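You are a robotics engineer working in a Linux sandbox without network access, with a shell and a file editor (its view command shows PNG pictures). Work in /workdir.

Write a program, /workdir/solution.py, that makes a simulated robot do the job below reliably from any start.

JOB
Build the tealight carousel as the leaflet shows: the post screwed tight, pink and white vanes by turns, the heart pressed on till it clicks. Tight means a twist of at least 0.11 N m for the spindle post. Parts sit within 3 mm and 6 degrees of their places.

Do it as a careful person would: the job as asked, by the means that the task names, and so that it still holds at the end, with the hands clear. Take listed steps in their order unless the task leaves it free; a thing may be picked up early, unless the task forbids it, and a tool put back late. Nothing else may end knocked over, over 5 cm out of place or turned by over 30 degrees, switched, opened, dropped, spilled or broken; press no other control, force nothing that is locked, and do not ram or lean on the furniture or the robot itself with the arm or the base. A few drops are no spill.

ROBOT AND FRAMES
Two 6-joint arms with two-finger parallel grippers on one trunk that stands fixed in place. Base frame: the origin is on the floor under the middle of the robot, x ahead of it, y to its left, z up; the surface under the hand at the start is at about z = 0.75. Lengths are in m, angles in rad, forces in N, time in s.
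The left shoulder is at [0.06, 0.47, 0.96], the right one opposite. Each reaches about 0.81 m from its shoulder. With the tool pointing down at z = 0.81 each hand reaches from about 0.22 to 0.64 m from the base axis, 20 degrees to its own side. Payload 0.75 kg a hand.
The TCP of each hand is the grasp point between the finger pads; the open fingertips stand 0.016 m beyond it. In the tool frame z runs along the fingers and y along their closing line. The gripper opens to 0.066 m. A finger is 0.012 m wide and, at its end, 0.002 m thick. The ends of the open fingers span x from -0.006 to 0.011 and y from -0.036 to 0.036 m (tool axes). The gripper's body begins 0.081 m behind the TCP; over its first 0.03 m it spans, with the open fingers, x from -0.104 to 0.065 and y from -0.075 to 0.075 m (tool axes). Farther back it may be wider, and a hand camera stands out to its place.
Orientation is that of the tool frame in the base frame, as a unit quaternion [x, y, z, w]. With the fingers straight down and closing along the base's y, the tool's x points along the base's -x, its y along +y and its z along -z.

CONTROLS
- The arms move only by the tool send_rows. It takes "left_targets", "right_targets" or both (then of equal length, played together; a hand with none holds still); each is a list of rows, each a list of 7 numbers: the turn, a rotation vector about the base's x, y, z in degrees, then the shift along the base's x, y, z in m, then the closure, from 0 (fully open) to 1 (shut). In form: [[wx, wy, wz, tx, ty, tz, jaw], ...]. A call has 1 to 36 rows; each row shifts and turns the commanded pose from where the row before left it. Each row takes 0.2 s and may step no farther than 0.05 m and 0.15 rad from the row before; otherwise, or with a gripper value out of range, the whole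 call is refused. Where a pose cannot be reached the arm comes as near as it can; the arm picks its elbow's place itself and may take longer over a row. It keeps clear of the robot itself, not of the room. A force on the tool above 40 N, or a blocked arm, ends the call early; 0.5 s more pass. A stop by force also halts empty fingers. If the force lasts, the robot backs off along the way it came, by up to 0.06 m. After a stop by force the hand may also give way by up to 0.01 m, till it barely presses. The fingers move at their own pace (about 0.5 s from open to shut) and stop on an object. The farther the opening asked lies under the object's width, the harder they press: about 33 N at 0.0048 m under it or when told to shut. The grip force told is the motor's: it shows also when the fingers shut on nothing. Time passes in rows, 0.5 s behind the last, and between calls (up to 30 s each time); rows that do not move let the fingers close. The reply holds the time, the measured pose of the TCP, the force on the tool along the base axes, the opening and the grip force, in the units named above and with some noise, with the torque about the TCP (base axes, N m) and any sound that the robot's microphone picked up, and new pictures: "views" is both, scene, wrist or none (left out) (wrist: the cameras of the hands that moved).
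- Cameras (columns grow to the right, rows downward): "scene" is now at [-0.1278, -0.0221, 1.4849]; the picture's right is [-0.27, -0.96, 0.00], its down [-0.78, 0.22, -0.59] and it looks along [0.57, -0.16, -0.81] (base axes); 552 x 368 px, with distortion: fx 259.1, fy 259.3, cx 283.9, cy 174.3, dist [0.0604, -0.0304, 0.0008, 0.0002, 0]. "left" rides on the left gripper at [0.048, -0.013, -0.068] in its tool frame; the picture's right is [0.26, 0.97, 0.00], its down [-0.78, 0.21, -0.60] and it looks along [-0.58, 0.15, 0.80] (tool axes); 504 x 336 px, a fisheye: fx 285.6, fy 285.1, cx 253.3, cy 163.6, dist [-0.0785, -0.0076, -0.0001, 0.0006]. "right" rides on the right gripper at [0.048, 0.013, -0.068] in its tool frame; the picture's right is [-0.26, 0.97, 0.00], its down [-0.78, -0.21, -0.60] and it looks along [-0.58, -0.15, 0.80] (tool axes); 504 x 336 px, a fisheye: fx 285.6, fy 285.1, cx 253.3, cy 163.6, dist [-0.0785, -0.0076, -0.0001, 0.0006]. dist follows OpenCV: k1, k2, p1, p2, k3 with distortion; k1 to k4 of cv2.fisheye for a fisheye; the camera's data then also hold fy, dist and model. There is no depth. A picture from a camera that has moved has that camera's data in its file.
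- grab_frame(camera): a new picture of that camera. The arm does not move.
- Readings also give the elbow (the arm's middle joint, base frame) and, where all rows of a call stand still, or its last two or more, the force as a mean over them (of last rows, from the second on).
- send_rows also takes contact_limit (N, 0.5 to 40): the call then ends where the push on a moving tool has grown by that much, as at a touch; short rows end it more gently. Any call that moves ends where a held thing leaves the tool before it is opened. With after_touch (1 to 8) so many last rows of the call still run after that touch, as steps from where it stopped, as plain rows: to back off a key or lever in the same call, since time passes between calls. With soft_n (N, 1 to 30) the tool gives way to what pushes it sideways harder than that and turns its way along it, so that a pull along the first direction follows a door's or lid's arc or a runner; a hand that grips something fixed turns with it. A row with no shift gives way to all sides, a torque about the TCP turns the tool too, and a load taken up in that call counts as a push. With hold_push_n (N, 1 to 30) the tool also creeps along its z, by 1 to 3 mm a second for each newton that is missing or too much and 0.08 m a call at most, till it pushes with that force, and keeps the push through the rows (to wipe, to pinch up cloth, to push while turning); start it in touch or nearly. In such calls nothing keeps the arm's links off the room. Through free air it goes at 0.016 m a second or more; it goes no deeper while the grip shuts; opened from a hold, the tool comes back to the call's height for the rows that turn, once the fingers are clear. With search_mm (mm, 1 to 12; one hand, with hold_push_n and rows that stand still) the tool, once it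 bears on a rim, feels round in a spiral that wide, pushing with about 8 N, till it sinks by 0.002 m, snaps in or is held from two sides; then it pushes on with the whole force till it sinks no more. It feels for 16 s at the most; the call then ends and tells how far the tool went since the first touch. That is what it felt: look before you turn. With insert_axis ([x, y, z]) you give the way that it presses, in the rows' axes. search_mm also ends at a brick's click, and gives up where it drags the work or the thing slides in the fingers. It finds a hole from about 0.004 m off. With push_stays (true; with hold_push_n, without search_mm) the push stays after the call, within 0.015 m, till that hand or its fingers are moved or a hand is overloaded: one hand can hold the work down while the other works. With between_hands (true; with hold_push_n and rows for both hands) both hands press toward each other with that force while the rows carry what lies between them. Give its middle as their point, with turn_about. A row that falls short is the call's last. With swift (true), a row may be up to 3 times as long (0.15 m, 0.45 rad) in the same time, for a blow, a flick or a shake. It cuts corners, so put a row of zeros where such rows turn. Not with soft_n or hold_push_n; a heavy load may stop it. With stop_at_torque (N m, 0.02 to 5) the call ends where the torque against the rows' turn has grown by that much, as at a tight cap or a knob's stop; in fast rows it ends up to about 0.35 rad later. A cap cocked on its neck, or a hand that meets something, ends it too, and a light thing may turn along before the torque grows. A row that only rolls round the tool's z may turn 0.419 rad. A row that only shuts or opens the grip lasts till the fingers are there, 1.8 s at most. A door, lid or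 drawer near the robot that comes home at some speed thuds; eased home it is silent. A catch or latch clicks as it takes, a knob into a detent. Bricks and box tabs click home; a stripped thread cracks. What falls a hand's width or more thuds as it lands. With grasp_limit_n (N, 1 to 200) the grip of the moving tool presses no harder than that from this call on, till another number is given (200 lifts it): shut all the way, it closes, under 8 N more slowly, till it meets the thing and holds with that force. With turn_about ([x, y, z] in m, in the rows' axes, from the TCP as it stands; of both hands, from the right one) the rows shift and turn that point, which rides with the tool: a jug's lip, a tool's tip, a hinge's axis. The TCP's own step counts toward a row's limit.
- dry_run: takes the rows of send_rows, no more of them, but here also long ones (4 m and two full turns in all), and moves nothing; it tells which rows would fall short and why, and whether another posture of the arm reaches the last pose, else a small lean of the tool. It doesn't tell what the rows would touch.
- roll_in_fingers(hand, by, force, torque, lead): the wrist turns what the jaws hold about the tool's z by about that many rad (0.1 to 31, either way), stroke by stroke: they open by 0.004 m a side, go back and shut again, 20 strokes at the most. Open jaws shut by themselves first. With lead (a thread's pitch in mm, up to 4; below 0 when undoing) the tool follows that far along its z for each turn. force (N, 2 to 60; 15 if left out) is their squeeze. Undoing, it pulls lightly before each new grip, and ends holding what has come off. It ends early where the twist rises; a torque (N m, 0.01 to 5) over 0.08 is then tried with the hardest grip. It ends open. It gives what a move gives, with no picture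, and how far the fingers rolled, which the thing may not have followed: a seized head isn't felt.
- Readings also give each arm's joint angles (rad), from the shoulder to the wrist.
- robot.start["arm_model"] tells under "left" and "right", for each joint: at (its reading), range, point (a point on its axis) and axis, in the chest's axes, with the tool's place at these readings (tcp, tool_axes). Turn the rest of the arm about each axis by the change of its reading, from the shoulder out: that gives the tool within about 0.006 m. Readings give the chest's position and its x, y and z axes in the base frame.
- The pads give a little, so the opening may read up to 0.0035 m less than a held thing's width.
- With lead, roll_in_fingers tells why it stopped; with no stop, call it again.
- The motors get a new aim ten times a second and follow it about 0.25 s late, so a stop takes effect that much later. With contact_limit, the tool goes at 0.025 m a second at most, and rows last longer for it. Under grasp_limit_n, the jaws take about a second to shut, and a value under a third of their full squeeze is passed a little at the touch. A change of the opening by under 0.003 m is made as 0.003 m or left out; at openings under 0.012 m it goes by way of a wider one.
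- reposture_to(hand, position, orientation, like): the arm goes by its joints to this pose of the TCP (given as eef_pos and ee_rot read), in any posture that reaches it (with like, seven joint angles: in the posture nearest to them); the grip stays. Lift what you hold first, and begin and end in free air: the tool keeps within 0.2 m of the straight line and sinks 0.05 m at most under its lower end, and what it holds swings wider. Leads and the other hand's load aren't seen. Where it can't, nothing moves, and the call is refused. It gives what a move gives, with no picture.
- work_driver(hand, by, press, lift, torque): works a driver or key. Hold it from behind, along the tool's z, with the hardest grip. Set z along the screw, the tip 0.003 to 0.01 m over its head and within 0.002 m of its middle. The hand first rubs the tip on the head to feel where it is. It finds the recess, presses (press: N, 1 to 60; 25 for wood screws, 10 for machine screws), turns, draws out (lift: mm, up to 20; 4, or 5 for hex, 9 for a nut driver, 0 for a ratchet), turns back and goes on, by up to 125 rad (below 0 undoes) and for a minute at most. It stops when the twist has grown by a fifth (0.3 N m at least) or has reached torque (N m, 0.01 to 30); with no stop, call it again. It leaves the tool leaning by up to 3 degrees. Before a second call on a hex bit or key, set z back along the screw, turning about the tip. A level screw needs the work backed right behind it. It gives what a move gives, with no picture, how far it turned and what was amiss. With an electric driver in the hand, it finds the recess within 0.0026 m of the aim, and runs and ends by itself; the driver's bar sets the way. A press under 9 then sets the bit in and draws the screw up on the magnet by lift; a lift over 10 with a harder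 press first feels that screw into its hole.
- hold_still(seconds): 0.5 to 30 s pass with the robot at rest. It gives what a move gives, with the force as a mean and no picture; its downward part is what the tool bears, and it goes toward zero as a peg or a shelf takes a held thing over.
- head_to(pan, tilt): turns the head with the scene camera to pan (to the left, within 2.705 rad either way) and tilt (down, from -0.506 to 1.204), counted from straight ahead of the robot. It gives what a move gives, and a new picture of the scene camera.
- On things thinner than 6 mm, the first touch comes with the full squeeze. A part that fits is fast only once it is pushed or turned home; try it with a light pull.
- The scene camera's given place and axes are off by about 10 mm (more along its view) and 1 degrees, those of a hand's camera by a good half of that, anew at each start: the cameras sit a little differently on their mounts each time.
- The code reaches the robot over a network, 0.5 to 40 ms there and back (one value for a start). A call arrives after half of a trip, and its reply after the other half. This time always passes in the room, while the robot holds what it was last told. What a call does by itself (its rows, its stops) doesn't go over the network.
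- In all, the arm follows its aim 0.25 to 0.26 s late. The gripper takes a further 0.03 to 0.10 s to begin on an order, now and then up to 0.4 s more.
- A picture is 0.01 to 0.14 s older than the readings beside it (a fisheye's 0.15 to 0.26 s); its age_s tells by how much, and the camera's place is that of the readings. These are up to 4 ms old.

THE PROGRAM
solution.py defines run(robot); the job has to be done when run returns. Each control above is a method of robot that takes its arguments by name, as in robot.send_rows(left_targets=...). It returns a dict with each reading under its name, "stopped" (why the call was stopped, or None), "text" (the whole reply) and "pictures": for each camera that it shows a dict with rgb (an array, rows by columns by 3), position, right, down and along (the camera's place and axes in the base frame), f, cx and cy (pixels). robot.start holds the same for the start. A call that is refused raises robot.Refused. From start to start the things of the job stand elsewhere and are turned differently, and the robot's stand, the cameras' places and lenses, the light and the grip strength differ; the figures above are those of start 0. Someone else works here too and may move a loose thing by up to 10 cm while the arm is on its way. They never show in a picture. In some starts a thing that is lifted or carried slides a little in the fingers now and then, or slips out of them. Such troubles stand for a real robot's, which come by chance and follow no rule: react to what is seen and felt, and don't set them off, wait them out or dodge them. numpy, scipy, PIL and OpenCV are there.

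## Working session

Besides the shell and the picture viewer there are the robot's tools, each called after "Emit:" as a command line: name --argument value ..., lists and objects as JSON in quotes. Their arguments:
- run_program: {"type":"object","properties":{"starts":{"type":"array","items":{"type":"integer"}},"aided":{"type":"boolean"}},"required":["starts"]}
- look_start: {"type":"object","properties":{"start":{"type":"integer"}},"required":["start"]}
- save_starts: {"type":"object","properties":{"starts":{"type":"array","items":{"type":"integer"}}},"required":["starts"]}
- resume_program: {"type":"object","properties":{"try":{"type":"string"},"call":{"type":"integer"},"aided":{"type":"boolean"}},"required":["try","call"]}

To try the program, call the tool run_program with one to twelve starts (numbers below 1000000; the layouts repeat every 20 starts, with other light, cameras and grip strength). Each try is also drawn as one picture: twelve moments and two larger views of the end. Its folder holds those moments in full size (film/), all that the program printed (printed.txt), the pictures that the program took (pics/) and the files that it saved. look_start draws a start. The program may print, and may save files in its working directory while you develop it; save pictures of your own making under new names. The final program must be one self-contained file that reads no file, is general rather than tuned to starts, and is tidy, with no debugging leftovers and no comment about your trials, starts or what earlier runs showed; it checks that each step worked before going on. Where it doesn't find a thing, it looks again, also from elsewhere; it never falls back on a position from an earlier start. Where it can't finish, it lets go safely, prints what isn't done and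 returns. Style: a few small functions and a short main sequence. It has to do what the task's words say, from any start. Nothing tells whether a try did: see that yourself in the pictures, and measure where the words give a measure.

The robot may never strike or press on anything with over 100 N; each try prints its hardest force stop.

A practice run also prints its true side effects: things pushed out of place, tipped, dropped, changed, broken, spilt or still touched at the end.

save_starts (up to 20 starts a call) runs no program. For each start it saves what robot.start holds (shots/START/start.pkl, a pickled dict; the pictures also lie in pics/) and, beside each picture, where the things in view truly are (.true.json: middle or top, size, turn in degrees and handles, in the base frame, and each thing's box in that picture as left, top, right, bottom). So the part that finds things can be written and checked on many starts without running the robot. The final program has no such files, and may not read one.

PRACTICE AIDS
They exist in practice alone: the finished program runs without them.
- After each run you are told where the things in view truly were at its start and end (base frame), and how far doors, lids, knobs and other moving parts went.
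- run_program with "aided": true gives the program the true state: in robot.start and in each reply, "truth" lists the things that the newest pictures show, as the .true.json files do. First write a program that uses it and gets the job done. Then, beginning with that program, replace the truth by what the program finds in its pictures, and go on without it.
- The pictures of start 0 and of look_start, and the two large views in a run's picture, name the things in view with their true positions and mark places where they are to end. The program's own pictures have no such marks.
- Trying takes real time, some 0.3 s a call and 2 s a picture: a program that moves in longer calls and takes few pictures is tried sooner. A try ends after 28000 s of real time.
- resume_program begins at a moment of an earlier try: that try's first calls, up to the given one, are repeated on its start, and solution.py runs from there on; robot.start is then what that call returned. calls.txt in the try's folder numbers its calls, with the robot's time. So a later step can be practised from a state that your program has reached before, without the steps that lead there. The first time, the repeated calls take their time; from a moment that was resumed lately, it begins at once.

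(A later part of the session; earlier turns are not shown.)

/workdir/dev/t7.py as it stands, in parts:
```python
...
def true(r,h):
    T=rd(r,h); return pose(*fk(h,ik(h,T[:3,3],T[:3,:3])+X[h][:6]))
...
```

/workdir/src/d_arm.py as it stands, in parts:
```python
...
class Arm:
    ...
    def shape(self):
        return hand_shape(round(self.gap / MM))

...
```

```bash
cd /workdir; ls start0 start0/pics; cat start0/pics/000_scene.json | head -50; ls runs/029_start43 | head -50; cat shots/0/pics/000_scene.true.json | head -c 2500
```

```text
start0:
pics

start0/pics:
000_left.json
000_left.png
000_right.json
000_right.png
000_scene.json
000_scene.png
{"position": [-0.1278, -0.0221, 1.4849], "right": [-0.2685, -0.9633, 0.0], "down": [-0.7775, 0.2167, -0.5904], "along": [0.5687, -0.1585, -0.8071], "f": 259.1, "cx": 283.9, "cy": 174.3, "fy": 259.3, "dist": [0.0604, -0.0304, 0.0008, 0.0002, 0], "model": "radial", "age_s": 0.046}calls.txt
ck_107.pkl
ck_130.pkl
ck_157.pkl
ck_178.pkl
ck_200.pkl
ck_205.pkl
ck_368.pkl
ck_389.pkl
ck_394.pkl
ck_41.pkl
ck_422.pkl
ck_456.pkl
ck_461.pkl
ck_490.pkl
ck_498.pkl
ck_507.pkl
ck_534.pkl
ck_539.pkl
ck_568.pkl
ck_577.pkl
ck_587.pkl
ck_610.pkl
ck_615.pkl
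ck_646.pkl
ck_654.pkl
ck_673.pkl
ck_71.pkl
film
film.png
fits
log.txt
pics
printed.txt
solution.py
{"time_s": 0.0, "things": [{"name": "pink tealight", "centre": [0.386, 0.081, 0.77], "size": [0.038, 0.038, 0.023], "yaw": -117.0, "tilt": 0, "foot_top_z": [0.759, 0.782], "box": [208, 189, 222, 202]}, {"name": "pink tealight", "centre": [0.346, -0.031, 0.77], "size": [0.038, 0.038, 0.023], "yaw": -105.0, "tilt": 0, "foot_top_z": [0.759, 0.782], "box": [245, 192, 257, 204]}, {"name": "pink tealight", "centre": [0.318, -0.108, 0.77], "size": [0.038, 0.038, 0.023], "yaw": -34.0, "tilt": 0, "foot_top_z": [0.759, 0.782], "box": [271, 193, 282, 206]}, {"name": "pink tealight", "centre": [0.305, -0.192, 0.77], "size": [0.038, 0.038, 0.023], "yaw": 0.0, "tilt": 0, "foot_top_z": [0.759, 0.782], "box": [296, 191, 308, 203]}, {"name": "rotor hub", "centre": [0.543, -0.379, 0.768], "size": [0.057, 0.066, 0.018], "yaw": -10.0, "tilt": 0, "foot_top_z": [0.759, 0.777], "box": [320, 129, 338, 144]}, {"name": "pink vane", "centre": [0.459, -0.179, 0.77], "size": [0.08, 0.037, 0.031], "yaw": -10.0, "tilt": 75, "foot_top_z": [0.744, 0.796], "box": [280, 152, 291, 173]}, {"name": "white vane", "centre": [0.552, 0.16, 0.77], "size": [0.08, 0.037, 0.031], "yaw": 55.0, "tilt": 75, "foot_top_z": [0.744, 0.796], "box": [175, 155, 199, 168]}, {"name": "pink vane", "centre": [0.456, 0.167, 0.78], "size": [0.08, 0.037, 0.031], "yaw": 0.0, "tilt": 2, "foot_top_z": [0.763, 0.797], "box": [178, 172, 191, 192]}, {"name": "white vane", "centre": [0.515, -0.29, 0.77], "size": [0.08, 0.037, 0.031], "yaw": 7.0, "tilt": 75, "foot_top_z": [0.744, 0.796], "box": [301, 136, 318, 154]}, {"name": "pink vane", "centre": [0.449, -0.438, 0.766], "size": [0.08, 0.037, 0.031], "yaw": -162.0, "tilt": 83, "foot_top_z": [0.744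, 0.788], "box": [343, 143, 362, 158]}, {"name": "white vane", "centre": [0.501, 0.248, 0.77], "size": [0.08, 0.037, 0.031], "yaw": 149.0, "tilt": 75, "foot_top_z": [0.744, 0.796], "box": [151, 169, 171, 189]}, {"name": "spindle post", "centre": [0.58, 0.085, 0.828], "size": [0.025, 0.025, 0.138], "yaw": -90.0, "tilt": 0, "foot_top_z": [0.759, 0.897]}, {"name": "heart finial", "centre": [0.378, -0.389, 0.767], "size": [0.03, 0.016, 0.042], "yaw": -99.0, "tilt": 95, "foot_top_z": [0.757, 0.776], "box": [345, 162, 355, 173]}, {"name": "carousel kit board", "centre": [0.47, -0.065, 0.764], "size": [0.76, 0.34, 0.029], "yaw": -90.0, "tilt": 0, "foot_top_z": [0.75, 0.779], "box": [137, 119, 373, 240]}, {"name": "carousel plinth", "centre": [0.49, -0.065, 0.775], "size": [0.168, 0.168, 0.
```

```bash
cd /workdir; rm -f v/*.png; python -c "
import cv2,numpy as np
ims=[cv2.imread(f) for f in ('runs/029_start40/fits/010.jpg','runs/029_start47/fits/020.jpg','runs/029_start43/fits/161.jpg')]
cv2.imwrite('v/a.png',np.vstack(ims))"
```

```text
(no output)
```

View /workdir/v/a.png

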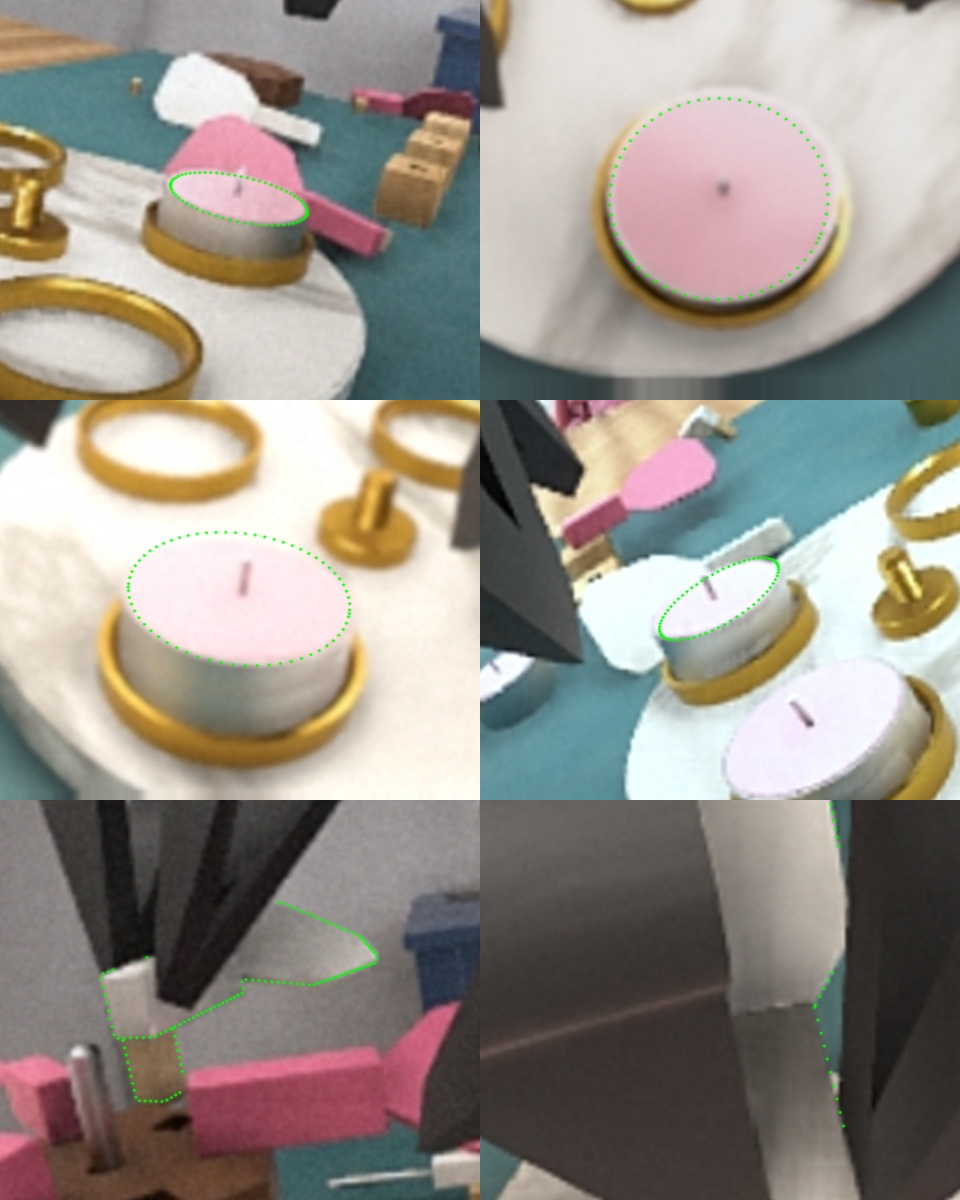

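```bash
cd /workdir; sed -n 330,336p runs/029_start46/calls.txt | cut -c1-400; grep -a "stroke" runs/029_start46/log.txt | cut -c1-200; grep -a "stroke" runs/029_start43/log.txt | cut -c1-200
```

```text
330 776.4 s send_rows
331 783.0 s send_rows
332 784.6 s send_rows
333 791.4 s send_rows
334 792.1 s send_rows
335 792.8 s send_rows
336 798.4 s send_rows
[244 476s 527r]   stroke 7 -0.001 [-0.27  0.49 29.03] 0.0243 [([0.49, 0.035, 0.856], 133.0, 0)] [([0.49, 0.035, 0.775], -90.0, 0)]
[248 492s 548r]   stroke 7 0.1591 [-0.27  0.49 29.03] 0.0243 [([0.49, 0.035, 0.856], 19.0, 0)] [([0.49, 0.035, 0.775], -90.0, 0)]
[252 508s 566r]   stroke 7 0.2609 [-0.27  0.49 29.03] 0.0243 [([0.49, 0.035, 0.856], -93.0, 0)] [([0.49, 0.035, 0.775], -90.0, 0)]
[256 524s 583r]   stroke 7 0.2385 [-0.27  0.49 29.03] 0.0243 [([0.49, 0.035, 0.855], 155.0, 0)] [([0.49, 0.035, 0.776], -90.0, 0)]
[263 542s 604r]   stroke 7 -0.0062 [ 0.32  0.55 27.8 ] 0.0243 [([0.49, 0.035, 0.855], 41.0, 0)] [([0.49, 0.035, 0.775], -90.0, 0)]
[268 559s 622r]   stroke 7 0.1557 [ 0.32  0.55 27.8 ] 0.0243 [([0.49, 0.035, 0.854], -70.0, 0)] [([0.49, 0.035, 0.775], -90.0, 0)]
[272 575s 639r]   stroke 7 0.1984 [ 0.32  0.55 27.8 ] 0.0243 [([0.49, 0.035, 0.854], 177.0, 0)] [([0.49, 0.035, 0.775], -90.0, 0)]
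[276 591s 657r]   stroke 7 0.1661 [ 0.32  0.55 27.8 ] 0.0243 [([0.49, 0.035, 0.854], 64.0, 0)] [([0.49, 0.035, 0.775], -90.0, 0)]
[282 609s 676r]   stroke 7 0.1691 [ 0.41  0.37 26.29] 0.0243 [([0.49, 0.035, 0.853], -48.0, 0)] [([0.49, 0.035, 0.775], -90.0, 0)]
[287 626s 694r]   stroke 7 0.2939 [ 0.41  0.37 26.29] 0.0243 [([0.49, 0.035, 0.853], -160.0, 0)] [([0.49, 0.035, 0.775], -90.0, 0)]
[291 642s 711r]   stroke 7 0.2115 [ 0.41  0.37 26.29] 0.0243 [([0.49, 0.035, 0.852], 87.0, 0)] [([0.49, 0.035, 0.775], -90.0, 0)]
[295 658s 732r]   stroke 7 0.073 [ 0.41  0.37 26.29] 0.0243 [([0.49, 0.035, 0.852], -25.0, 0)] [([0.49, 0.035, 0.775], -90.0, 0)]
[301 676s 752r]   stroke 7 0.2299 [ 0.42  0.31 24.7 ] 0.0243 [([0.49, 0.035, 0.852], -138.0, 0)] [([0.49, 0.035, 0.775], -90.0, 0)]
[305 692s 769r]   stroke 7 0.1857 [ 0.42  0.31 24.7 ] 0.0243 [([0.49, 0.035, 0.851], 110.0, 0)] [([0.49, 0.035, 0.775], -90.0, 0)]
[311 710s 790r]   stroke 7 0.2065 [ 0.42  0.31 24.7 ] 0.0243 [([0.49, 0.035, 0.851], -2.0, 0)] [([0.49, 0.035, 0.775], -90.0, 0)]
[315 726s 809r]   stroke 7 0.0393 [ 0.42  0.31 24.7 ] 0.0243 [([0.49, 0.035, 0.85], -115.0, 0)] [([0.49, 0.035, 0.775], -90.0, 0)]
[321 744s 832r]   stroke 7 0.1992 [ 0.48  0.3  23.09] 0.0243 [([0.49, 0.035, 0.85], 132.0, 0)] [([0.49, 0.035, 0.775], -90.0, 0)]
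[325 760s 853r]   stroke 7 0.0326 [ 0.48  0.3  23.09] 0.0243 [([0.49, 0.035, 0.85], 20.0, 0)] [([0.49, 0.035, 0.775], -90.0, 0)]
[329 776s 877r]   stroke 7 0.1904 [ 0.48  0.3  23.09] 0.0246 [([0.49, 0.035, 0.849], -87.0, 0)] [([0.49, 0.035, 0.775], -90.0, 0)]
[333 791s 897r]   stroke 7 0.2483 [ 0.48  0.3  23.09] 0.0246 [([0.49, 0.035, 0.849], -90.0, 0)] [([0.49, 0.035, 0.775], -90.0, 0)]
[338 803s 907r]   stroke 0 0.0711 [ 0.32  0.17 21.98] 0.0365 [([0.49, 0.035, 0.849], -90.0, 0)] [([0.49, 0.035, 0.775], -90.0, 0)]
[344 815s 918r]   stroke 17 0.1396 [ 0.32  0.17 21.98] 0.024 [([0.49, 0.035, 0.849], -103.0, 0)] [([0.49, 0.035, 0.776], -90.0, 0)]
[348 829s 938r]   stroke 7 0.2028 [ 0.32  0.17 21.98] 0.0246 [([0.49, 0.035, 0.849], -103.0, 0)] [([0.49, 0.035, 0.775], -90.0, 0)]
[353 841s 947r]   stroke 0 0.0944 [ 0.39  0.3  21.6 ] 0.0367 [([0.49, 0.035, 0.849], -103.0, 0)] [([0.49, 0.035, 0.775], -90.0, 0)]
[358 851s 959r]   stroke 17 -0.0201 [ 0.39  0.3  21.6 ] 0.0243 [([0.49, 0.035, 0.849], -106.0, 0)] [([0.49, 0.035, 0.775], -90.0, 0)]
[362 866s 976r]   stroke 7 -0.0024 [ 0.39  0.3  21.6 ] 0.0246 [([0.49, 0.035, 0.849], -106.0, 0)] [([0.49, 0.035, 0.775], -90.0, 0)]
[368 878s 986r]   stroke 0 0.0984 [ 0.33  0.15 21.38] 0.0367 [([0.49, 0.035, 0.849], -106.0, 0)] [([0.49, 0.035, 0.775], -90.0, 0)]
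[372 888s 995r]   stroke 17 0.1513 [ 0.33  0.15 21.38] 0.024 [([0.489, 0.035, 0.849], -107.0, 0)] [([0.489, 0.035, 0.776], -91.0, 0)]
[376 902s 1010r]   stroke 7 0.2804 [ 0.33  0.15 21.38] 0.0246 [([0.489, 0.035, 0.849], -107.0, 0)] [([0.489, 0.035, 0.775], -91.0, 0)]
[382 915s 1022r]   stroke 0 0.114 [ 0.56 -0.   21.41] 0.0367 [([0.489, 0.035, 0.849], -107.0, 0)] [([0.489, 0.035, 0.775], -91.0, 0)]
[386 924s 1036r]   stroke 17 0.1514 [ 0.56 -0.   21.41] 0.024 [([0.489, 0.035, 0.849], -107.0, 0)] [([0.489, 0.035, 0.776], -91.0, 0)]
[390 938s 1052r]   stroke 7 0.206 [ 0.56 -0.   21.41] 0.0246 [([0.489, 0.035, 0.849], -107.0, 0)] [([0.489, 0.035, 0.776], -91.0, 0)]
[397 953s 1064r]   stroke 0 0.1297 [ 0.48  0.2  21.32] 0.0367 [([0.489, 0.035, 0.849], -107.0, 0)] [([0.489, 0.035, 0.775], -91.0, 0)]
[401 962s 1075r]   stroke 17 0.0981 [ 0.48  0.2  21.32] 0.024 [([0.489, 0.035, 0.849], -108.0, 0)] [([0.489, 0.035, 0.776], -91.0, 0)]
[405 976s 1091r]   stroke 7 0.169 [ 0.48  0.2  21.32] 0.0246 [([0.489, 0.035, 0.849], -108.0, 0)] [([0.489, 0.035, 0.775], -91.0, 0)]
[411 990s 1101r]   stroke 0 0.0715 [ 0.5   0.23 21.29] 0.0367 [([0.489, 0.035, 0.849], -108.0, 0)] [([0.489, 0.035, 0.775], -91.0, 0)]
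[415 999s 1109r]   stroke 17 -0.0324 [ 0.5   0.23 21.29] 0.024 [([0.489, 0.035, 0.849], -108.0, 0)] [([0.489, 0.035, 0.775], -91.0, 0)]
[419 1013s 1123r]   stroke 7 0.3335 [ 0.5   0.23 21.29] 0.0246 [([0.489, 0.035, 0.849], -108.0, 0)] [([0.489, 0.035, 0.775], -91.0, 0)]
[425 1026s 1132r]   stroke 0 0.099 [ 0.48  0.24 21.38] 0.0367 [([0.489, 0.035, 0.849], -108.0, 0)] [([0.489, 0.035, 0.775], -91.0, 0)]
[431 1038s 1141r]   stroke 17 0.1222 [ 0.48  0.24 21.38] 0.024 [([0.488, 0.035, 0.849], -108.0, 0)] [([0.488, 0.035, 0.775], -91.0, 0)]
[435 1053s 1156r]   stroke 7 0.2718 [ 0.48  0.24 21.38] 0.0246 [([0.488, 0.036, 0.849], -108.0, 0)] [([0.488, 0.035, 0.775], -91.0, 0)]
[442 1067s 1165r]   stroke 0 0.0922 [ 0.63  0.19 21.34] 0.0367 [([0.488, 0.035, 0.849], -108.0, 0)] [([0.488, 0.035, 0.775], -91.0, 0)]
[448 1079s 1175r]   stroke 17 0.1031 [ 0.63  0.19 21.34] 0.024 [([0.488, 0.036, 0.849], -108.0, 0)] [([0.488, 0.036, 0.775], -91.0, 0)]
[452 1094s 1193r]   stroke 7 -0.1095 [ 0.63  0.19 21.34] 0.0246 [([0.488, 0.035, 0.849], -108.0, 0)] [([0.488, 0.036, 0.775], -91.0, 0)]
[216 414s 440r]   stroke 7 0.0218 [-0.42  0.62 29.15] 0.0242 [([0.538, -0.013, 0.856], 159.0, 0)] [([0.538, -0.013, 0.775], -90.0, 0)]
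[220 428s 456r]   stroke 7 0.2903 [-0.42  0.62 29.15] 0.0245 [([0.538, -0.013, 0.856], 51.0, 0)] [([0.538, -0.013, 0.775], -90.0, 0)]
[224 442s 473r]   stroke 7 -0.0558 [-0.42  0.62 29.15] 0.0245 [([0.538, -0.013, 0.856], -46.0, 0)] [([0.538, -0.013, 0.775], -90.0, 0)]
[229 457s 491r]   stroke 7 0.2693 [-0.42  0.62 29.15] 0.0242 [([0.538, -0.013, 0.855], -153.0, 0)] [([0.538, -0.012, 0.776], -90.0, 0)]
[235 473s 510r]   stroke 7 0.0562 [-0.3  -0.06 28.12] 0.0242 [([0.538, -0.013, 0.855], 115.0, 0)] [([0.538, -0.012, 0.775], -90.0, 0)]
[241 490s 530r]   stroke 7 0.3239 [-0.3  -0.06 28.12] 0.0242 [([0.538, -0.012, 0.855], 10.0, 0)] [([0.538, -0.012, 0.776], -90.0, 0)]
[245 504s 546r]   stroke 7 0.2288 [-0.3  -0.06 28.12] 0.0242 [([0.538, -0.012, 0.854], -89.0, 0)] [([0.538, -0.012, 0.775], -90.0, 0)]
[249 518s 562r]   stroke 7 0.1951 [-0.3  -0.06 28.12] 0.0242 [([0.538, -0.012, 0.854], 166.0, 0)] [([0.538, -0.012, 0.775], -90.0, 0)]
[256 535s 582r]   stroke 7 0.225 [-0.21 -0.17 26.8 ] 0.0245 [([0.538, -0.012, 0.854], 62.0, 0)] [([0.538, -0.012, 0.776], -90.0, 0)]
[261 551s 599r]   stroke 7 0.2041 [-0.21 -0.17 26.8 ] 0.0242 [([0.538, -0.012, 0.853], -42.0, 0)] [([0.538, -0.012, 0.775], -90.0, 0)]
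[267 568s 615r]   stroke 7 0.2276 [-0.21 -0.17 26.8 ] 0.0242 [([0.538, -0.012, 0.853], -147.0, 0)] [([0.538, -0.012, 0.776], -90.0, 0)]
[271 582s 630r]   stroke 7 0.2982 [-0.21 -0.17 26.8 ] 0.0242 [([0.538, -0.013, 0.852], 115.0, 0)] [([0.538, -0.013, 0.776], -90.0, 0)]
[279 601s 651r]   stroke 7 0.289 [-0.35 -0.08 25.22] 0.0245 [([0.538, -0.013, 0.852], 6.0, 0)] [([0.538, -0.013, 0.776], -90.0, 0)]
[283 615s 666r]   stroke 7 0.2543 [-0.35 -0.08 25.22] 0.0242 [([0.538, -0.013, 0.852], -93.0, 0)] [([0.538, -0.013, 0.775], -91.0, 0)]
[288 630s 682r]   stroke 7 0.2189 [-0.35 -0.08 25.22] 0.0242 [([0.537, -0.014, 0.851], 161.0, 0)] [([0.537, -0.014, 0.775], -90.0, 0)]
[293 646s 698r]   stroke 7 0.3226 [-0.35 -0.08 25.22] 0.0245 [([0.537, -0.014, 0.851], 57.0, 0)] [([0.537, -0.014, 0.776], -90.0, 0)]
[301 665s 725r]   stroke 7 0.2749 [-0.17 -0.2  23.61] 0.0242 [([0.537, -0.013, 0.851], -43.0, 0)] [([0.538, -0.013, 0.775], -90.0, 0)]
[306 680s 744r]   stroke 7 0.2466 [-0.17 -0.2  23.61] 0.0245 [([0.537, -0.013, 0.85], -149.0, 0)] [([0.538, -0.013, 0.776], -90.0, 0)]
[310 694s 760r]   stroke 7 0.2707 [-0.17 -0.2  23.61] 0.0242 [([0.538, -0.013, 0.85], 108.0, 0)] [([0.538, -0.013, 0.775], -90.0, 0)]
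[314 708s 776r]   stroke 7 0.1845 [-0.17 -0.2  23.61] 0.0242 [([0.538, -0.013, 0.85], 4.0, 0)] [([0.538, -0.013, 0.775], -90.0, 0)]
[320 724s 795r]   stroke 7 0.3466 [-0.08 -0.03 22.34] 0.0245 [([0.538, -0.013, 0.849], -84.0, 0)] [([0.538, -0.013, 0.776], -90.0, 0)]
[326 741s 812r]   stroke 7 0.1406 [-0.08 -0.03 22.34] 0.0245 [([0.537, -0.014, 0.849], -92.0, 0)] [([0.537, -0.014, 0.776], -90.0, 0)]
[333 754s 822r]   stroke 0 0.1106 [-0.19  0.14 21.94] 0.0366 [([0.537, -0.014, 0.849], -92.0, 0)] [([0.537, -0.014, 0.775], -90.0, 0)]
[339 766s 833r]   stroke 17 0.1402 [-0.19  0.14 21.94] 0.0242 [([0.537, -0.014, 0.849], -103.0, 0)] [([0.537, -0.014, 0.776], -91.0, 0)]
[343 778s 851r]   stroke 7 0.2881 [-0.19  0.14 21.94] 0.0245 [([0.537, -0.014, 0.849], -103.0, 0)] [([0.537, -0.014, 0.775], -91.0, 0)]
[348 789s 861r]   stroke 0 0.0794 [-0.11  0.09 21.74] 0.0366 [([0.537, -0.014, 0.849], -103.0, 0)] [([0.537, -0.014, 0.775], -91.0, 0)]
[352 798s 872r]   stroke 17 0.0861 [-0.11  0.09 21.74] 0.0242 [([0.537, -0.015, 0.849], -103.0, 0)] [([0.537, -0.015, 0.776], -91.0, 0)]
[356 811s 888r]   stroke 7 0.2673 [-0.11  0.09 21.74] 0.0245 [([0.536, -0.015, 0.849], -103.0, 0)] [([0.536, -0.015, 0.776], -91.0, 0)]
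[362 823s 899r]   stroke 0 -0.0773 [-0.15  0.2  22.01] 0.0366 [([0.536, -0.015, 0.849], -103.0, 0)] [([0.536, -0.015, 0.775], -91.0, 0)]
[366 832s 909r]   stroke 17 0.1241 [-0.15  0.2  22.01] 0.0242 [([0.536, -0.015, 0.849], -103.0, 0)] [([0.536, -0.015, 0.775], -91.0, 0)]
```

```bash
cd /workdir; grep -a -v "trim\|  fit " runs/029_start43/log.txt | grep -a -v stroke | cut -c1-210 | head -120
```

```text
[41 78s 65r] surveyed
[41 78s 78r] found 14
[41 78s 78r] CHECKPOINT survey
[41 78s 78r] plan tealight right True 14 gap 0.049 roll 0 [-138.01   73.45   -0.42] 0 [-38.18 -38.18  16.  ] 0
[55 108s 98r] gripped tealight right 0.0369 0.038 13.0 [-0.16  0.13 -0.26 -0.9  -0.19 -3.73]
[61 120s 112r]   miss [ 0.27  0.25  4.72 -0.16 -0.23  0.15]
[71 134s 127r]   miss [-0.56 -0.06 -1.17 -1.32 -0.52  0.  ]
[71 134s 127r] DONE tealight [-38.75 -38.25  14.83] [([0.357, 0.12, 0.77], 18.0, 0), ([0.502, -0.052, 0.786], -1.0, 0), ([0.341, -0.093, 0.768], 79.0, 23), ([0.351, -0.152, 0.77], -108.0, 0)] [([0.54, -0.015, 0
[71 134s 127r] CHECKPOINT tealight
[71 134s 127r] plan tealight right True 15 gap 0.049 roll 0 [-182.9   135.71   -0.41] 1 [ 38.42 -38.16  16.14] 0
[84 159s 144r] gripped tealight right 0.0369 0.038 11.9 [ 1.03  0.08  0.22  1.67 -2.99 -1.78]
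[90 172s 162r]   miss [ 2.93 -2.17  5.33 -0.4  -0.69 -0.3 ]
[101 187s 176r]   miss [ 0.94  0.64  0.96 -0.03 -0.43 -0.05]
[107 196s 184r]   miss [-0.24 -0.7  -0.6  -0.   -0.92 -0.  ]
[107 196s 184r] DONE tealight [ 37.94 -38.88  15.4 ] [([0.578, -0.053, 0.786], 37.0, 0), ([0.502, -0.052, 0.786], -1.0, 0), ([0.341, -0.093, 0.768], 79.0, 23), ([0.351, -0.152, 0.77], -108.0, 0)] [([0.54, -0.01
[107 196s 184r] CHECKPOINT tealight
[107 196s 184r] plan tealight left True 50 gap 0.049 roll 0 [-194.93  -77.62   -2.73] -3 [-37.76  38.24  16.21] 0
[119 221s 207r] gripped tealight left 0.0366 0.038 12.2 [ 0.41 -0.79 -0.63 -1.65 -0.24 -0.1 ]
[125 234s 222r]   miss [1.22 0.02 4.64 0.02 0.12 0.22]
[130 241s 229r]   miss [ 0.15  0.19 -0.8   0.23 -0.33  0.01]
[130 241s 229r] DONE tealight [-38.04  38.38  15.2 ] [([0.578, -0.053, 0.786], 37.0, 0), ([0.502, -0.052, 0.786], -1.0, 0), ([0.502, 0.022, 0.786], 145.0, 0), ([0.351, -0.152, 0.77], -108.0, 0)] [([0.54, -0.015
[130 241s 229r] CHECKPOINT tealight
[130 241s 229r] plan tealight left True 63 gap 0.049 roll 0 [-189.13 -136.95   -0.9 ] 0 [38.5  38.83 16.43] 0
[143 264s 246r] gripped tealight left 0.0366 0.038 12.5 [-0.3  -0.72  0.45 -3.65  1.36 -1.43]
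[149 278s 262r]   miss [ 2.33 -0.39  3.66  0.31 -0.08 -0.12]
[153 283s 268r]   miss [ 0.31 -0.45  0.72  0.91  0.25 -0.  ]
[157 289s 275r]   miss [-0.22  0.54 -0.94  1.19 -0.69 -0.  ]
[157 289s 275r] DONE tealight [37.97 38.72 15.06] [([0.578, -0.053, 0.786], 37.0, 0), ([0.502, -0.052, 0.786], -1.0, 0), ([0.502, 0.022, 0.786], 145.0, 0), ([0.578, 0.023, 0.786], -72.0, 0)] [([0.54, -0.015, 0.
[157 289s 275r] CHECKPOINT tealight
[157 289s 275r] plan post left True 70 gap 0.0352 roll 0 [ 90.09 150.62   0.4 ] 0 [-0.4   1.03 29.15] 0
[169 311s 290r] gripped post left 0.0239 0.0242 33.0 [-0.73  0.02  0.34  4.29  7.13 -2.54]
[175 323s 303r]   miss [4.   0.81 1.77 0.25 0.25 0.31]
[178 327s 309r]   miss [0.53 0.35 0.77 0.39 0.23 0.07]
[178 327s 309r] CHECKPOINT aligned
[179 346s 340r]     sink ['the left tool went since the first touch: [-0.0014, 0.0016, -0.0013]'] [ 9.6 -9.3  4.6]
[180 347s 344r]   miss [ 2.89 -2.29  4.58 -1.65 -1.62  0.59]
[182 349s 350r]   miss [ 0.39 -0.56 -4.21 -1.22 -1.38 -0.28]
[193 365s 378r]   miss [ 3.55 -3.96 -2.   -0.04 -0.18  0.32]
[197 370s 386r]   miss [ 0.67 -0.91 -0.72 -0.16 -0.23  0.09]
[200 375s 390r] CHECKPOINT aligned
[201 382s 401r] STOPPED stopped in row 3 (left hand): it sank and bears again, or is held from two sides; the commanded pose is now the measured one
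[201 382s 401r]     sink ['the left tool went since the first touch: [0.0002, 0.0007, -0.0036]', 'stopped in row 3 (left hand): it sank and bears again, or is held from two sides; the commanded pose is now the 
[202 383s 404r]   miss [ 0.04  0.07  0.12 -0.04  0.07 -0.54]
[205 388s 411r]   miss [-0.08  0.42  0.03  0.07  0.15 -0.1 ]
[205 388s 411r] DONE post [-0.08  0.42 28.83] [([0.538, -0.013, 0.857], -101.0, 0)] [([0.538, -0.013, 0.775], -90.0, 0)]
[205 388s 411r] CHECKPOINT post
[368 835s 911r] CHECKPOINT screwed
[368 835s 911r] plan hub right True 22 gap 0.066 roll 0 [  65.31 -331.63    0.63] 0 [ -3.86  -0.87 119.78] 0
[381 859s 929r] gripped hub right 0.0558 0.0572 32.9 [ 1.57 -0.12  1.85  3.41 -6.78  6.79]
[387 875s 948r]   miss [ 0.34 -0.37  5.07 -0.19  0.01 -0.01]
[389 878s 951r] CHECKPOINT aligned
[390 898s 979r]     sink ['the right tool went since the first touch: [0.0007, -0.0001, -0.0004]'] [-1.4 -1.8  9.2]
[391 899s 982r]   miss [ 0.25  0.42  0.51 -0.54  0.31 -1.18]
[394 904s 987r]   miss [ 0.    0.4   0.47 -0.74  0.01 -3.05]
[394 904s 987r] DONE hub [-0.2   0.34 98.17] [([0.537, -0.015, 0.887], 15.0, 1)] [([0.537, -0.016, 0.775], -91.0, 0)]
[394 904s 987r] CHECKPOINT hub
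[394 904s 988r] plan pink vane right False 35 gap 0.0236 roll 0 [   2.3  -110.07    7.75] -74 [-125.99  -44.8    13.74] -50
[407 930s 1005r] gripped pink vane right 0.0118 0.0126 32.4 [ 0.09  0.17  1.59  2.01  0.07 -0.14]
[416 946s 1027r]   laying [  0.1    1.01   2.     1.05 -12.95  14.12] [2.1 3.6 0.9]
[422 956s 1037r] CHECKPOINT laid
[422 956s 1037r] plan pink vane right True 5 gap 0.0206 roll 0 [-123.43  -44.81   13.13] -38 [-17.51 -15.81 137.64] 0
[434 979s 1055r] gripped pink vane right 0.0087 0.0096 33.3 [ 0.12 -0.27 -0.62 -1.28  5.72  5.1 ]
[440 993s 1071r]   miss [2.08 0.06 5.08 0.36 0.51 0.89]
[447 1003s 1082r]   miss [-0.1   2.7   0.49 -1.63  0.41 -4.13]
[452 1010s 1090r]   miss [-0.08  1.29  0.7  -0.76  0.05 -2.6 ]
[456 1015s 1096r]   miss [-0.32 -0.54 -0.58 -0.09 -0.04  0.43]
[456 1015s 1096r] CHECKPOINT aligned
[457 1021s 1102r] STOPPED stopped in row 3 (right hand): it sank and bears again, or is held from two sides; the commanded pose is now the measured one
[457 1021s 1102r]     sink ['the right tool went since the first touch: [-0.0004, 0.0011, -0.0133]', 'stopped in row 3 (right hand): it sank and bears again, or is held from two sides; the commanded pose is now
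[458 1022s 1105r]   miss [-0.66  0.15  0.52  0.15  0.52  1.66]
[461 1026s 1110r]   miss [-0.97 -0.05  0.57  1.07 -1.84 -0.15]
[461 1026s 1110r] DONE pink vane [11.21 18.81 18.61] [([0.484, -0.036, 0.894], -159.0, 6), ([0.513, 0.235, 0.77], -36.0, 75), ([0.488, -0.367, 0.77], -168.0, 75)] [([0.537, -0.016, 0.775], -91.0, 0)]
[461 1026s 1110r] CHECKPOINT pink vane
[461 1026s 1110r] plan pink vane right False 35 gap 0.0236 roll 0 [ -17.53 -343.71    7.89] -74 [-125.99  -44.8    13.74] -50
[475 1053s 1126r] gripped pink vane right 0.0118 0.0126 32.8 [ 0.86  0.12  0.67 -0.21  2.93 -3.1 ]
[484 1071s 1144r]   laying [ -0.42   0.44   2.09  -1.88 -16.73  10.85] [2.1 2.3 1.8]
[490 1083s 1153r] CHECKPOINT laid
[490 1083s 1153r] plan pink vane right True 5 gap 0.0206 roll 0 [-122.98  -44.84   13.24] -38 [-16.02 -17.38 136.4 ] 0
[496 1102s 1166r] spun right -89.9571 50.6964 65.0718 85.7927
[498 1107s 1170r] spun to 88.7575 [([0.537, -0.016, 0.887], -31.0, 3)]
[498 1107s 1170r] CHECKPOINT spun
[505 1129s 1185r] spun left -37.8501 -1.3568 47.8501 50.9074
[507 1134s 1189r] spun to 52.5855 [([0.537, -0.016, 0.887], -67.0, 3)]
[507 1134s 1189r] CHECKPOINT spun
[521 1161s 1210r] gripped pink vane right 0.0087 0.0096 33.2 [ 0.26  0.04  0.48 -0.41  2.01 -4.52]
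[527 1174s 1224r]   miss [ 2.25  0.39  5.22 -0.19 -0.07 -0.28]
[530 1178s 1229r]   miss [-0.02  0.45  1.1  -2.43  0.03 -0.7 ]
[534 1183s 1235r]   miss [ 0.07 -0.54 -0.35  0.44  0.06  1.51]
[534 1183s 1235r] CHECKPOINT aligned
[535 1190s 1243r] STOPPED stopped in row 3 (right hand): it sank and bears again, or is held from two sides; the commanded pose is now the measured one
[535 1190s 1243r]     sink ['the right tool went since the first touch: [-0.0011, 0.0001, -0.014]', 'stopped in row 3 (right hand): it sank and bears again, or is held from two sides; the commanded pose is now 
[536 1191s 1245r]   miss [-0.26 -0.16  0.57  0.2  -0.6  -0.42]
[539 1196s 1250r]   miss [-0.52 -0.52  0.74  1.72 -0.89 -0.24]
[539 1196s 1250r] DONE pink vane [-21.72   0.1   18.75] [([0.514, 0.037, 0.896], 114.0, 3), ([0.513, 0.235, 0.77], -36.0, 75), ([0.503, -0.062, 0.895], -126.0, 4)] [([0.537, -0.015, 0.775], -91.0, 0)]
[539 1196s 1250r] CHECKPOINT pink vane
[539 1196s 1251r] plan pink vane left False 32 gap 0.0236 roll -12 [-56.09 270.55   6.89] -74 [-158.48  341.07   13.74] -50
[555 1225s 1270r] gripped pink vane left 0.0118 0.0126 32.9 [  0.77   0.54   0.64   1.86 -11.37   2.23]
[562 1237s 1284r]   laying [ 0.65  1.07  1.62 -0.65 -9.15 10.82] [-1.8  2.6  2.7]
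[568 1248s 1294r] CHECKPOINT laid
[568 1248s 1294r] plan pink vane left True 5 gap 0.0206 roll 0 [-156.02  341.63   12.96] -37 [-17.14  14.5  136.77] -1
[575 1270s 1318r] spun left 139.9993 -96.4507 102.6539 146.4048
[577 1275s 1324r] spun to 140.62 [([0.537, -0.016, 0.887], 21.0, 1)]
[577 1275s 1324r] CHECKPOINT spun
[585 1299s 1347r] spun right 53.1167 -9.5503 63.1167 -166.2633
[587 1302s 1351r] spun to -171.7265 [([0.537, -0.016, 0.887], 68.0, 1)]
[587 1302s 1351r] CHECKPOINT spun
[598 1323s 1371r] gripped pink vane left 0.009 0.0096 32.7 [ 0.55  0.64  0.05  3.38  0.39 -2.14]
[605 1345s 1400r]   miss [ 3.87 -1.12  1.66 -0.3  -0.02  0.21]
[610 1352s 1410r]   miss [-0.25  0.27 -0.2  -0.33  0.45  0.6 ]
[610 1352s 1410r] CHECKPOINT aligned
[611 1371s 1446r]     sink ['the left tool went since the first touch: [0.0026, 0.0034, -0.0006]'] [ 12.9 -14.5   3.2]
[612 1372s 1451r]   miss [0.04 0.45 0.4  0.51 0.45 4.38]
[615 1377s 1459r]   miss [ 0.08  0.79  0.92 -3.16  0.2   0.32]
[615 1377s 1459r] DONE pink vane [ 10.45 -18.96  18.94] [([0.508, -0.064, 0.897], -121.0, 2), ([0.511, 0.036, 0.895], 119.0, 5), ([0.595, -0.016, 0.896], -1.0, 3)] [([0.538, -0.015, 0.775], -91.0, 0)]
[615 1377s 1459r] CHECKPOINT pink vane
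[615 1377s 1460r] plan white vane left False 34 gap 0.0236 roll -12 [-20.21 172.31   7.09] -74 [-125.99  -44.8    13.74] -50
[631 1409s 1486r] gripped white vane left 0.0118 0.0126 33.3 [ 1.96 -1.57  1.63 -3.18 -5.52 -0.55]
[640 1427s 1506r]   laying [ 0.77  0.38  2.69 -4.89 -7.28 -0.76] [ 2.1 -3.  -0.2]
[646 1436s 1515r] CHECKPOINT laid
[646 1436s 1515r] plan white vane right True 4 gap 0.0206 roll 0 [-125.23  -45.02   13.3 ] -38 [ -9.88 -18.91 137.8 ] 0
```

```bash
cd /workdir; grep -a -A70 "gripped post" runs/029_start46/log.txt | grep -a -v "  fit " | cut -c1-200 | head -70; grep -a -B3 -A12 "CHECKPOINT aligned" runs/029_start43/log.txt | head -40 | cut -c1-200
```

```text
[172 311s 288r] gripped post left 0.024 0.0242 20.2 [-0.    0.07 -0.11  4.67  5.1  -0.34]
[178 323s 302r]   miss [ 1.7  -1.13  3.45  0.33  0.32  0.14]
[178 323s 302r]       trim [-1.7   1.13 -3.45] [-1.7  1.  -2.7]
[179 325s 303r]       trim [-2.23  0.95 -3.56] [-2.1  2.   0. ]
[180 327s 304r]       trim [-1.62 -0.44 -1.48] [ 3.  -3.3 -1.4]
[181 328s 305r]       trim [-1.09 -0.87  0.11] [ 1.1 -1.5 -1.5]
[182 329s 306r]       trim [-0.27 -1.53  1.4 ] [ 0.3 -0.5 -1.4]
[183 331s 307r]       trim [ 0.37 -0.45  0.91] [-2.7  3.8 -2.6]
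[184 331s 309r]   miss [-0.29  0.93 -1.08  0.49  0.33  0.38]
[184 331s 309r]       trim [ 0.29 -0.93  1.08] [-3.3  2.9 -2.5]
[185 333s 310r]       trim [ 0.53 -0.52  1.  ] [-0.3  0.2 -1.7]
[186 334s 311r]       trim [0.06 0.05 0.2 ] [-2.4  2.2 -1.9]
[186 334s 311r] CHECKPOINT aligned
[187 352s 338r]     sink ['the left tool went since the first touch: [-0.0021, 0.0017, -0.0019]'] [ 7.8 -5.6  6.1]
[188 353s 341r]   miss [ 2.45 -2.53  4.56 -0.75 -1.23  0.96]
[190 355s 347r]   miss [-1.47 -0.46 -3.15 -0.53 -1.23  0.15]
[190 355s 347r]       trim [1.47 0.46 3.15] [ 2.6 -3.   0.6]
[191 357s 350r]       trim [ 3.02 -1.98  3.51] [-1.5  2.3 -3.5]
[192 359s 353r]       trim [ 3.74 -2.83  2.21] [-5.5  5.9 -0.9]
[193 360s 354r]       trim [ 0.26  1.02 -0.77] [ 2.  -1.6  0.1]
[194 361s 356r]       trim [0.97 0.07 1.12] [-2.6  2.1 -1.1]
[195 363s 357r]       trim [1.69 0.1  1.26] [-0.4  1.1 -1.2]
[196 364s 358r]       trim [ 1.06 -0.34  1.17] [-1.   0.4 -0.3]
[197 365s 360r]       trim [-0.27  0.12 -0.45] [-2.2  1.5 -0.1]
[198 366s 362r]   miss [ 2.39 -2.    0.38 -1.48 -1.51 -0.41]
[199 368s 365r]       trim [ 0.19 -1.51  2.69] [ 3.4 -3.3 -0.9]
[200 369s 367r]       trim [ 0.35 -2.18  1.7 ] [-0.1  0.9 -1.3]
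[201 370s 368r]       trim [ 1.42 -0.02  0.68] [-4.   4.8 -2.2]
[202 372s 369r]       trim [1.09 1.82 0.5 ] [-0.2  1.   0.1]
[203 373s 371r]       trim [ 0.59  1.03 -0.48] [ 0.3 -0.7 -0.3]
[204 374s 372r]       trim [-0.19  0.32 -0.29] [-1.1  1.3 -1.3]
[205 375s 374r]   miss [ 1.38 -1.65  0.38 -0.76 -0.61 -0.05]
[205 375s 374r]       trim [-1.38  1.65 -0.38] [-0.9  0.3 -2. ]
[206 377s 376r]       trim [-0.37 -0.02 -0.04] [-1.7  1.7 -3.2]
[207 377s 378r]   miss [ 0.53 -0.02  0.02 -0.57 -0.5  -0.16]
[207 377s 378r]       trim [-0.53  0.02 -0.02] [-2.8  1.9 -2.5]
[207 377s 378r] CHECKPOINT aligned
[208 396s 408r]     sink ['the left tool went since the first touch: [-0.0009, 0.0017, -0.0019]'] [-7.8  6.9  4.8]
[209 397s 411r]   miss [ 3.02 -2.83  4.78 -2.17 -1.49 -0.58]
[211 399s 417r]   miss [ 1.32  1.13 -2.4  -0.87 -0.63 -0.71]
[211 399s 417r]       trim [-1.32 -1.13  2.4 ] [-6.8  4.6  0.5]
[212 401s 420r]       trim [-4.23 -1.   -1.04] [ 2.8 -2.3  1. ]
[213 403s 421r]       trim [-1.38  0.82 -0.87] [ 3.6 -3.1 -1.3]
[214 404s 423r]       trim [ 0.64 -0.79  2.27] [ 2.1 -2.2 -1.6]
[215 405s 425r]       trim [ 0.86 -0.8   1.99] [-0.8  1.2 -2.7]
[216 407s 427r]       trim [ 0.88 -1.05  1.8 ] [-3.8  3.5 -2.9]
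[217 408s 429r]       trim [ 0.06  0.32 -0.32] [-3.8  3.4 -1.6]
[218 409s 432r]   miss [-0.08 -0.31  0.35 -0.74 -0.38 -0.17]
[218 409s 432r]       trim [ 0.08  0.31 -0.35] [-4.5  4.4 -2.5]
[218 409s 432r] CHECKPOINT aligned
[178 327s 309r]    fit 044 post sup 0.70 n 428 [-0.04  0.02  0.11] [-0.1 -0.1 -0. ] sd [0.12 0.16 0.11]
[178 327s 309r]   miss [0.53 0.35 0.77 0.39 0.23 0.07]
[178 327s 309r]       trim [-0.53 -0.35 -0.77] [ 3.6 -4.  -2.5]
[178 327s 309r] CHECKPOINT aligned
[179 346s 340r]     sink ['the left tool went since the first touch: [-0.0014, 0.0016, -0.0013]'] [ 9.6 -9.3  4.6]
[180 347s 344r]    fit 045 plinth sup 0.81 n 601 [ 0.02  0.1  -0.08] [0.  0.  0.1] sd [0.1  0.11 0.07]
[180 347s 344r]    fit 046 post sup 0.72 n 430 [-0.07  0.05  0.97] [ 0.1 -0.   0. ] sd [0.12 0.15 0.11]
[180 347s 344r]   miss [ 2.89 -2.29  4.58 -1.65 -1.62  0.59]
[182 349s 350r]    fit 047 plinth sup 0.81 n 642 [ 0.04 -0.06 -0.05] [ 0.   0.  -0.1] sd [0.1  0.11 0.07]
[182 349s 350r]    fit 048 post sup 0.72 n 413 [ 0.73 -0.59  0.32] [-0.4 -0.5 -0. ] sd [0.13 0.16 0.11]
[182 349s 350r]   miss [ 0.39 -0.56 -4.21 -1.22 -1.38 -0.28]
[182 349s 350r]       trim [-0.39  0.56  4.21] [  7.7 -10.    1.2]
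[183 352s 355r]       trim [ 1.54 -1.69  4.42] [ 1.3 -0.5 -4. ]
[184 353s 359r]       trim [ 2.31 -3.06  4.17] [-4.4  3.6 -2. ]
[185 355s 362r]       trim [ 3.67 -3.78  6.14] [-3.5  2.8 -1.3]
[186 356s 364r]       trim [ 0.51 -1.82  0.05] [ 0.5 -0.7 -1.6]
--
[198 372s 387r]       trim [ 0.57 -0.88  1.28] [-5.   5.2 -2.8]
[199 374s 389r]       trim [-0.62  0.46 -1.06] [ 1.8 -1.3  0. ]
[200 375s 390r]       trim [0.55 0.38 0.07] [ 2.8 -2.4 -1.1]
[200 375s 390r] CHECKPOINT aligned
[201 382s 401r] STOPPED stopped in row 3 (left hand): it sank and bears again, or is held from two sides; the commanded pose is now the measured one
[201 382s 401r]     sink ['the left tool went since the first touch: [0.0002, 0.0007, -0.0036]', 'stopped in row 3 (left hand): it sank and bears again, or is held from two sides; the commanded pose i
[202 383s 404r]    fit 053 plinth sup 0.83 n 628 [ 0.32 -0.37 -0.08] [ 0.  -0.   0.2] sd [0.1  0.11 0.07]
[202 383s 404r]    fit 054 post sup 0.69 n 424 [-1.54  1.25 -0.07] [0.8 0.9 0. ] sd [0.12 0.15 0.11]
[202 383s 404r]   miss [ 0.04  0.07  0.12 -0.04  0.07 -0.54]
[205 388s 410r]    fit 055 plinth sup 0.83 n 690 [-0.15 -0.28 -0.02] [ 0.   0.  -0.1] sd [0.1  0.12 0.07]
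[205 388s 411r]    fit 056 post sup 0.74 n 442 [-0.08  0.42  0.03] [ 0.1  0.2 -0.1] sd [0.12 0.18 0.11]
[205 388s 411r]   miss [-0.08  0.42  0.03  0.07  0.15 -0.1 ]
[205 388s 411r] DONE post [-0.08  0.42 28.83] [([0.538, -0.013, 0.857], -101.0, 0)] [([0.538, -0.013, 0.775], -90.0, 0)]
[205 388s 411r] CHECKPOINT post
[213 405s 425r]    fit 057 plinth sup 0.80 n 260 [-0.13 -1.47  0.07] [ 0.  -0.   0.2] sd [0.2  0.19 0.09]
[213 405s 425r]    fit 058 post sup 0.62 n 446 [-0.34  0.2   0.32] [-0.2 -0.1  0. ] sd [0.14 0.2  0.11]
--
[387 875s 948r]       trim [-0.34  0.37 -5.07] [-2.2 -2.6 -1. ]
[388 877s 950r]       trim [-0.15  0.89  0.84] [-2.7 -3.5 -2.8]
[389 878s 951r]       trim [-0.12 -0.5  -1.42] [-4.5 -4.2 -0.8]
[389 878s 951r] CHECKPOINT aligned
[390 898s 979r]     sink ['the right tool went since the first touch: [0.0007, -0.0001, -0.0004]'] [-1.4 -1.8  9.2]
[391 899s 982r]    fit 081 post sup 0.63 n 192 [ 1.32 -0.55 -0.6 ] [-0.1  0.   0. ] sd [0.24 0.23 0.22]
```

Emit:
look_start --start 0

```text
time: 0.0
left_eef_pos: [0.3525, 0.0022, 0.9679]
left_ee_rot: [0.003, 1.0, 0.011, -0.006]
left_ft_force: [0.6, 0.1, 0.1]
left_wrist_torque: [0.01, 0.01, 0.0]
left_finger_gap: 0.0659
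left_gripper_force: 0.0
left_joint angles: [1.012, 0.824, 0.0, 0.59, 0.0, 1.754, 1.005]
left_elbow: [0.1981, 0.249, 1.12]
right_eef_pos: [0.4489, -0.3986, 1.0448]
right_ee_rot: [-0.001, 1.0, -0.002, -0.011]
right_ft_force: [0.7, 0.6, 0.0]
right_wrist_torque: [0.03, 0.01, 0.0]
right_finger_gap: 0.0659
right_gripper_force: 0.0
right_joint angles: [0.182, 0.136, 0.0, 1.449, 0.0, 1.578, 0.18]
right_elbow: [0.1582, -0.452, 1.2491]
chest position: [0.0, -0.0001, 0.9601]
chest axes: [[1.0, 0.0, 0.0], [0.0, 1.0, 0.0], [0.0, 0.0, 1.0]]
head pan, tilt: [-0.272, 0.939]
pictures: runs/030_start0/pics/000_scene.png, runs/030_start0/pics/000_right.png, runs/030_start0/pics/000_left.png
```

```bash
cd /workdir; rm -f v/*.png; python -c "
import cv2,numpy as np
im=cv2.imread('runs/030_start0/pics/000_scene.png'); print(im.shape)
cv2.imwrite('v/a.png',cv2.resize(im,None,fx=2.2,fy=2.2,interpolation=cv2.INTER_CUBIC) if im.shape[1]<700 else im)"; python - <<'E'
import json
for t in json.load(open('/workdir/shots/0/pics/000_scene.true.json'))['things'][11:]: print(t)
E
cat runs/029_start43/printed.txt | head -30 | cut -c1-600
```

```text
(368, 552, 3)
{'name': 'spindle post', 'centre': [0.58, 0.085, 0.828], 'size': [0.025, 0.025, 0.138], 'yaw': -90.0, 'tilt': 0, 'foot_top_z': [0.759, 0.897]}
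{'name': 'heart finial', 'centre': [0.378, -0.389, 0.767], 'size': [0.03, 0.016, 0.042], 'yaw': -99.0, 'tilt': 95, 'foot_top_z': [0.757, 0.776], 'box': [345, 162, 355, 173]}
{'name': 'carousel kit board', 'centre': [0.47, -0.065, 0.764], 'size': [0.76, 0.34, 0.029], 'yaw': -90.0, 'tilt': 0, 'foot_top_z': [0.75, 0.779], 'box': [137, 119, 373, 240]}
{'name': 'carousel plinth', 'centre': [0.49, -0.065, 0.775], 'size': [0.168, 0.168, 0.033], 'yaw': -90.0, 'tilt': 0, 'foot_top_z': [0.759, 0.792], 'box': [229, 145, 276, 183]}
 where it should be" % part.kind.name)
<run_path>.Trouble: the white vane is not where it should be
```

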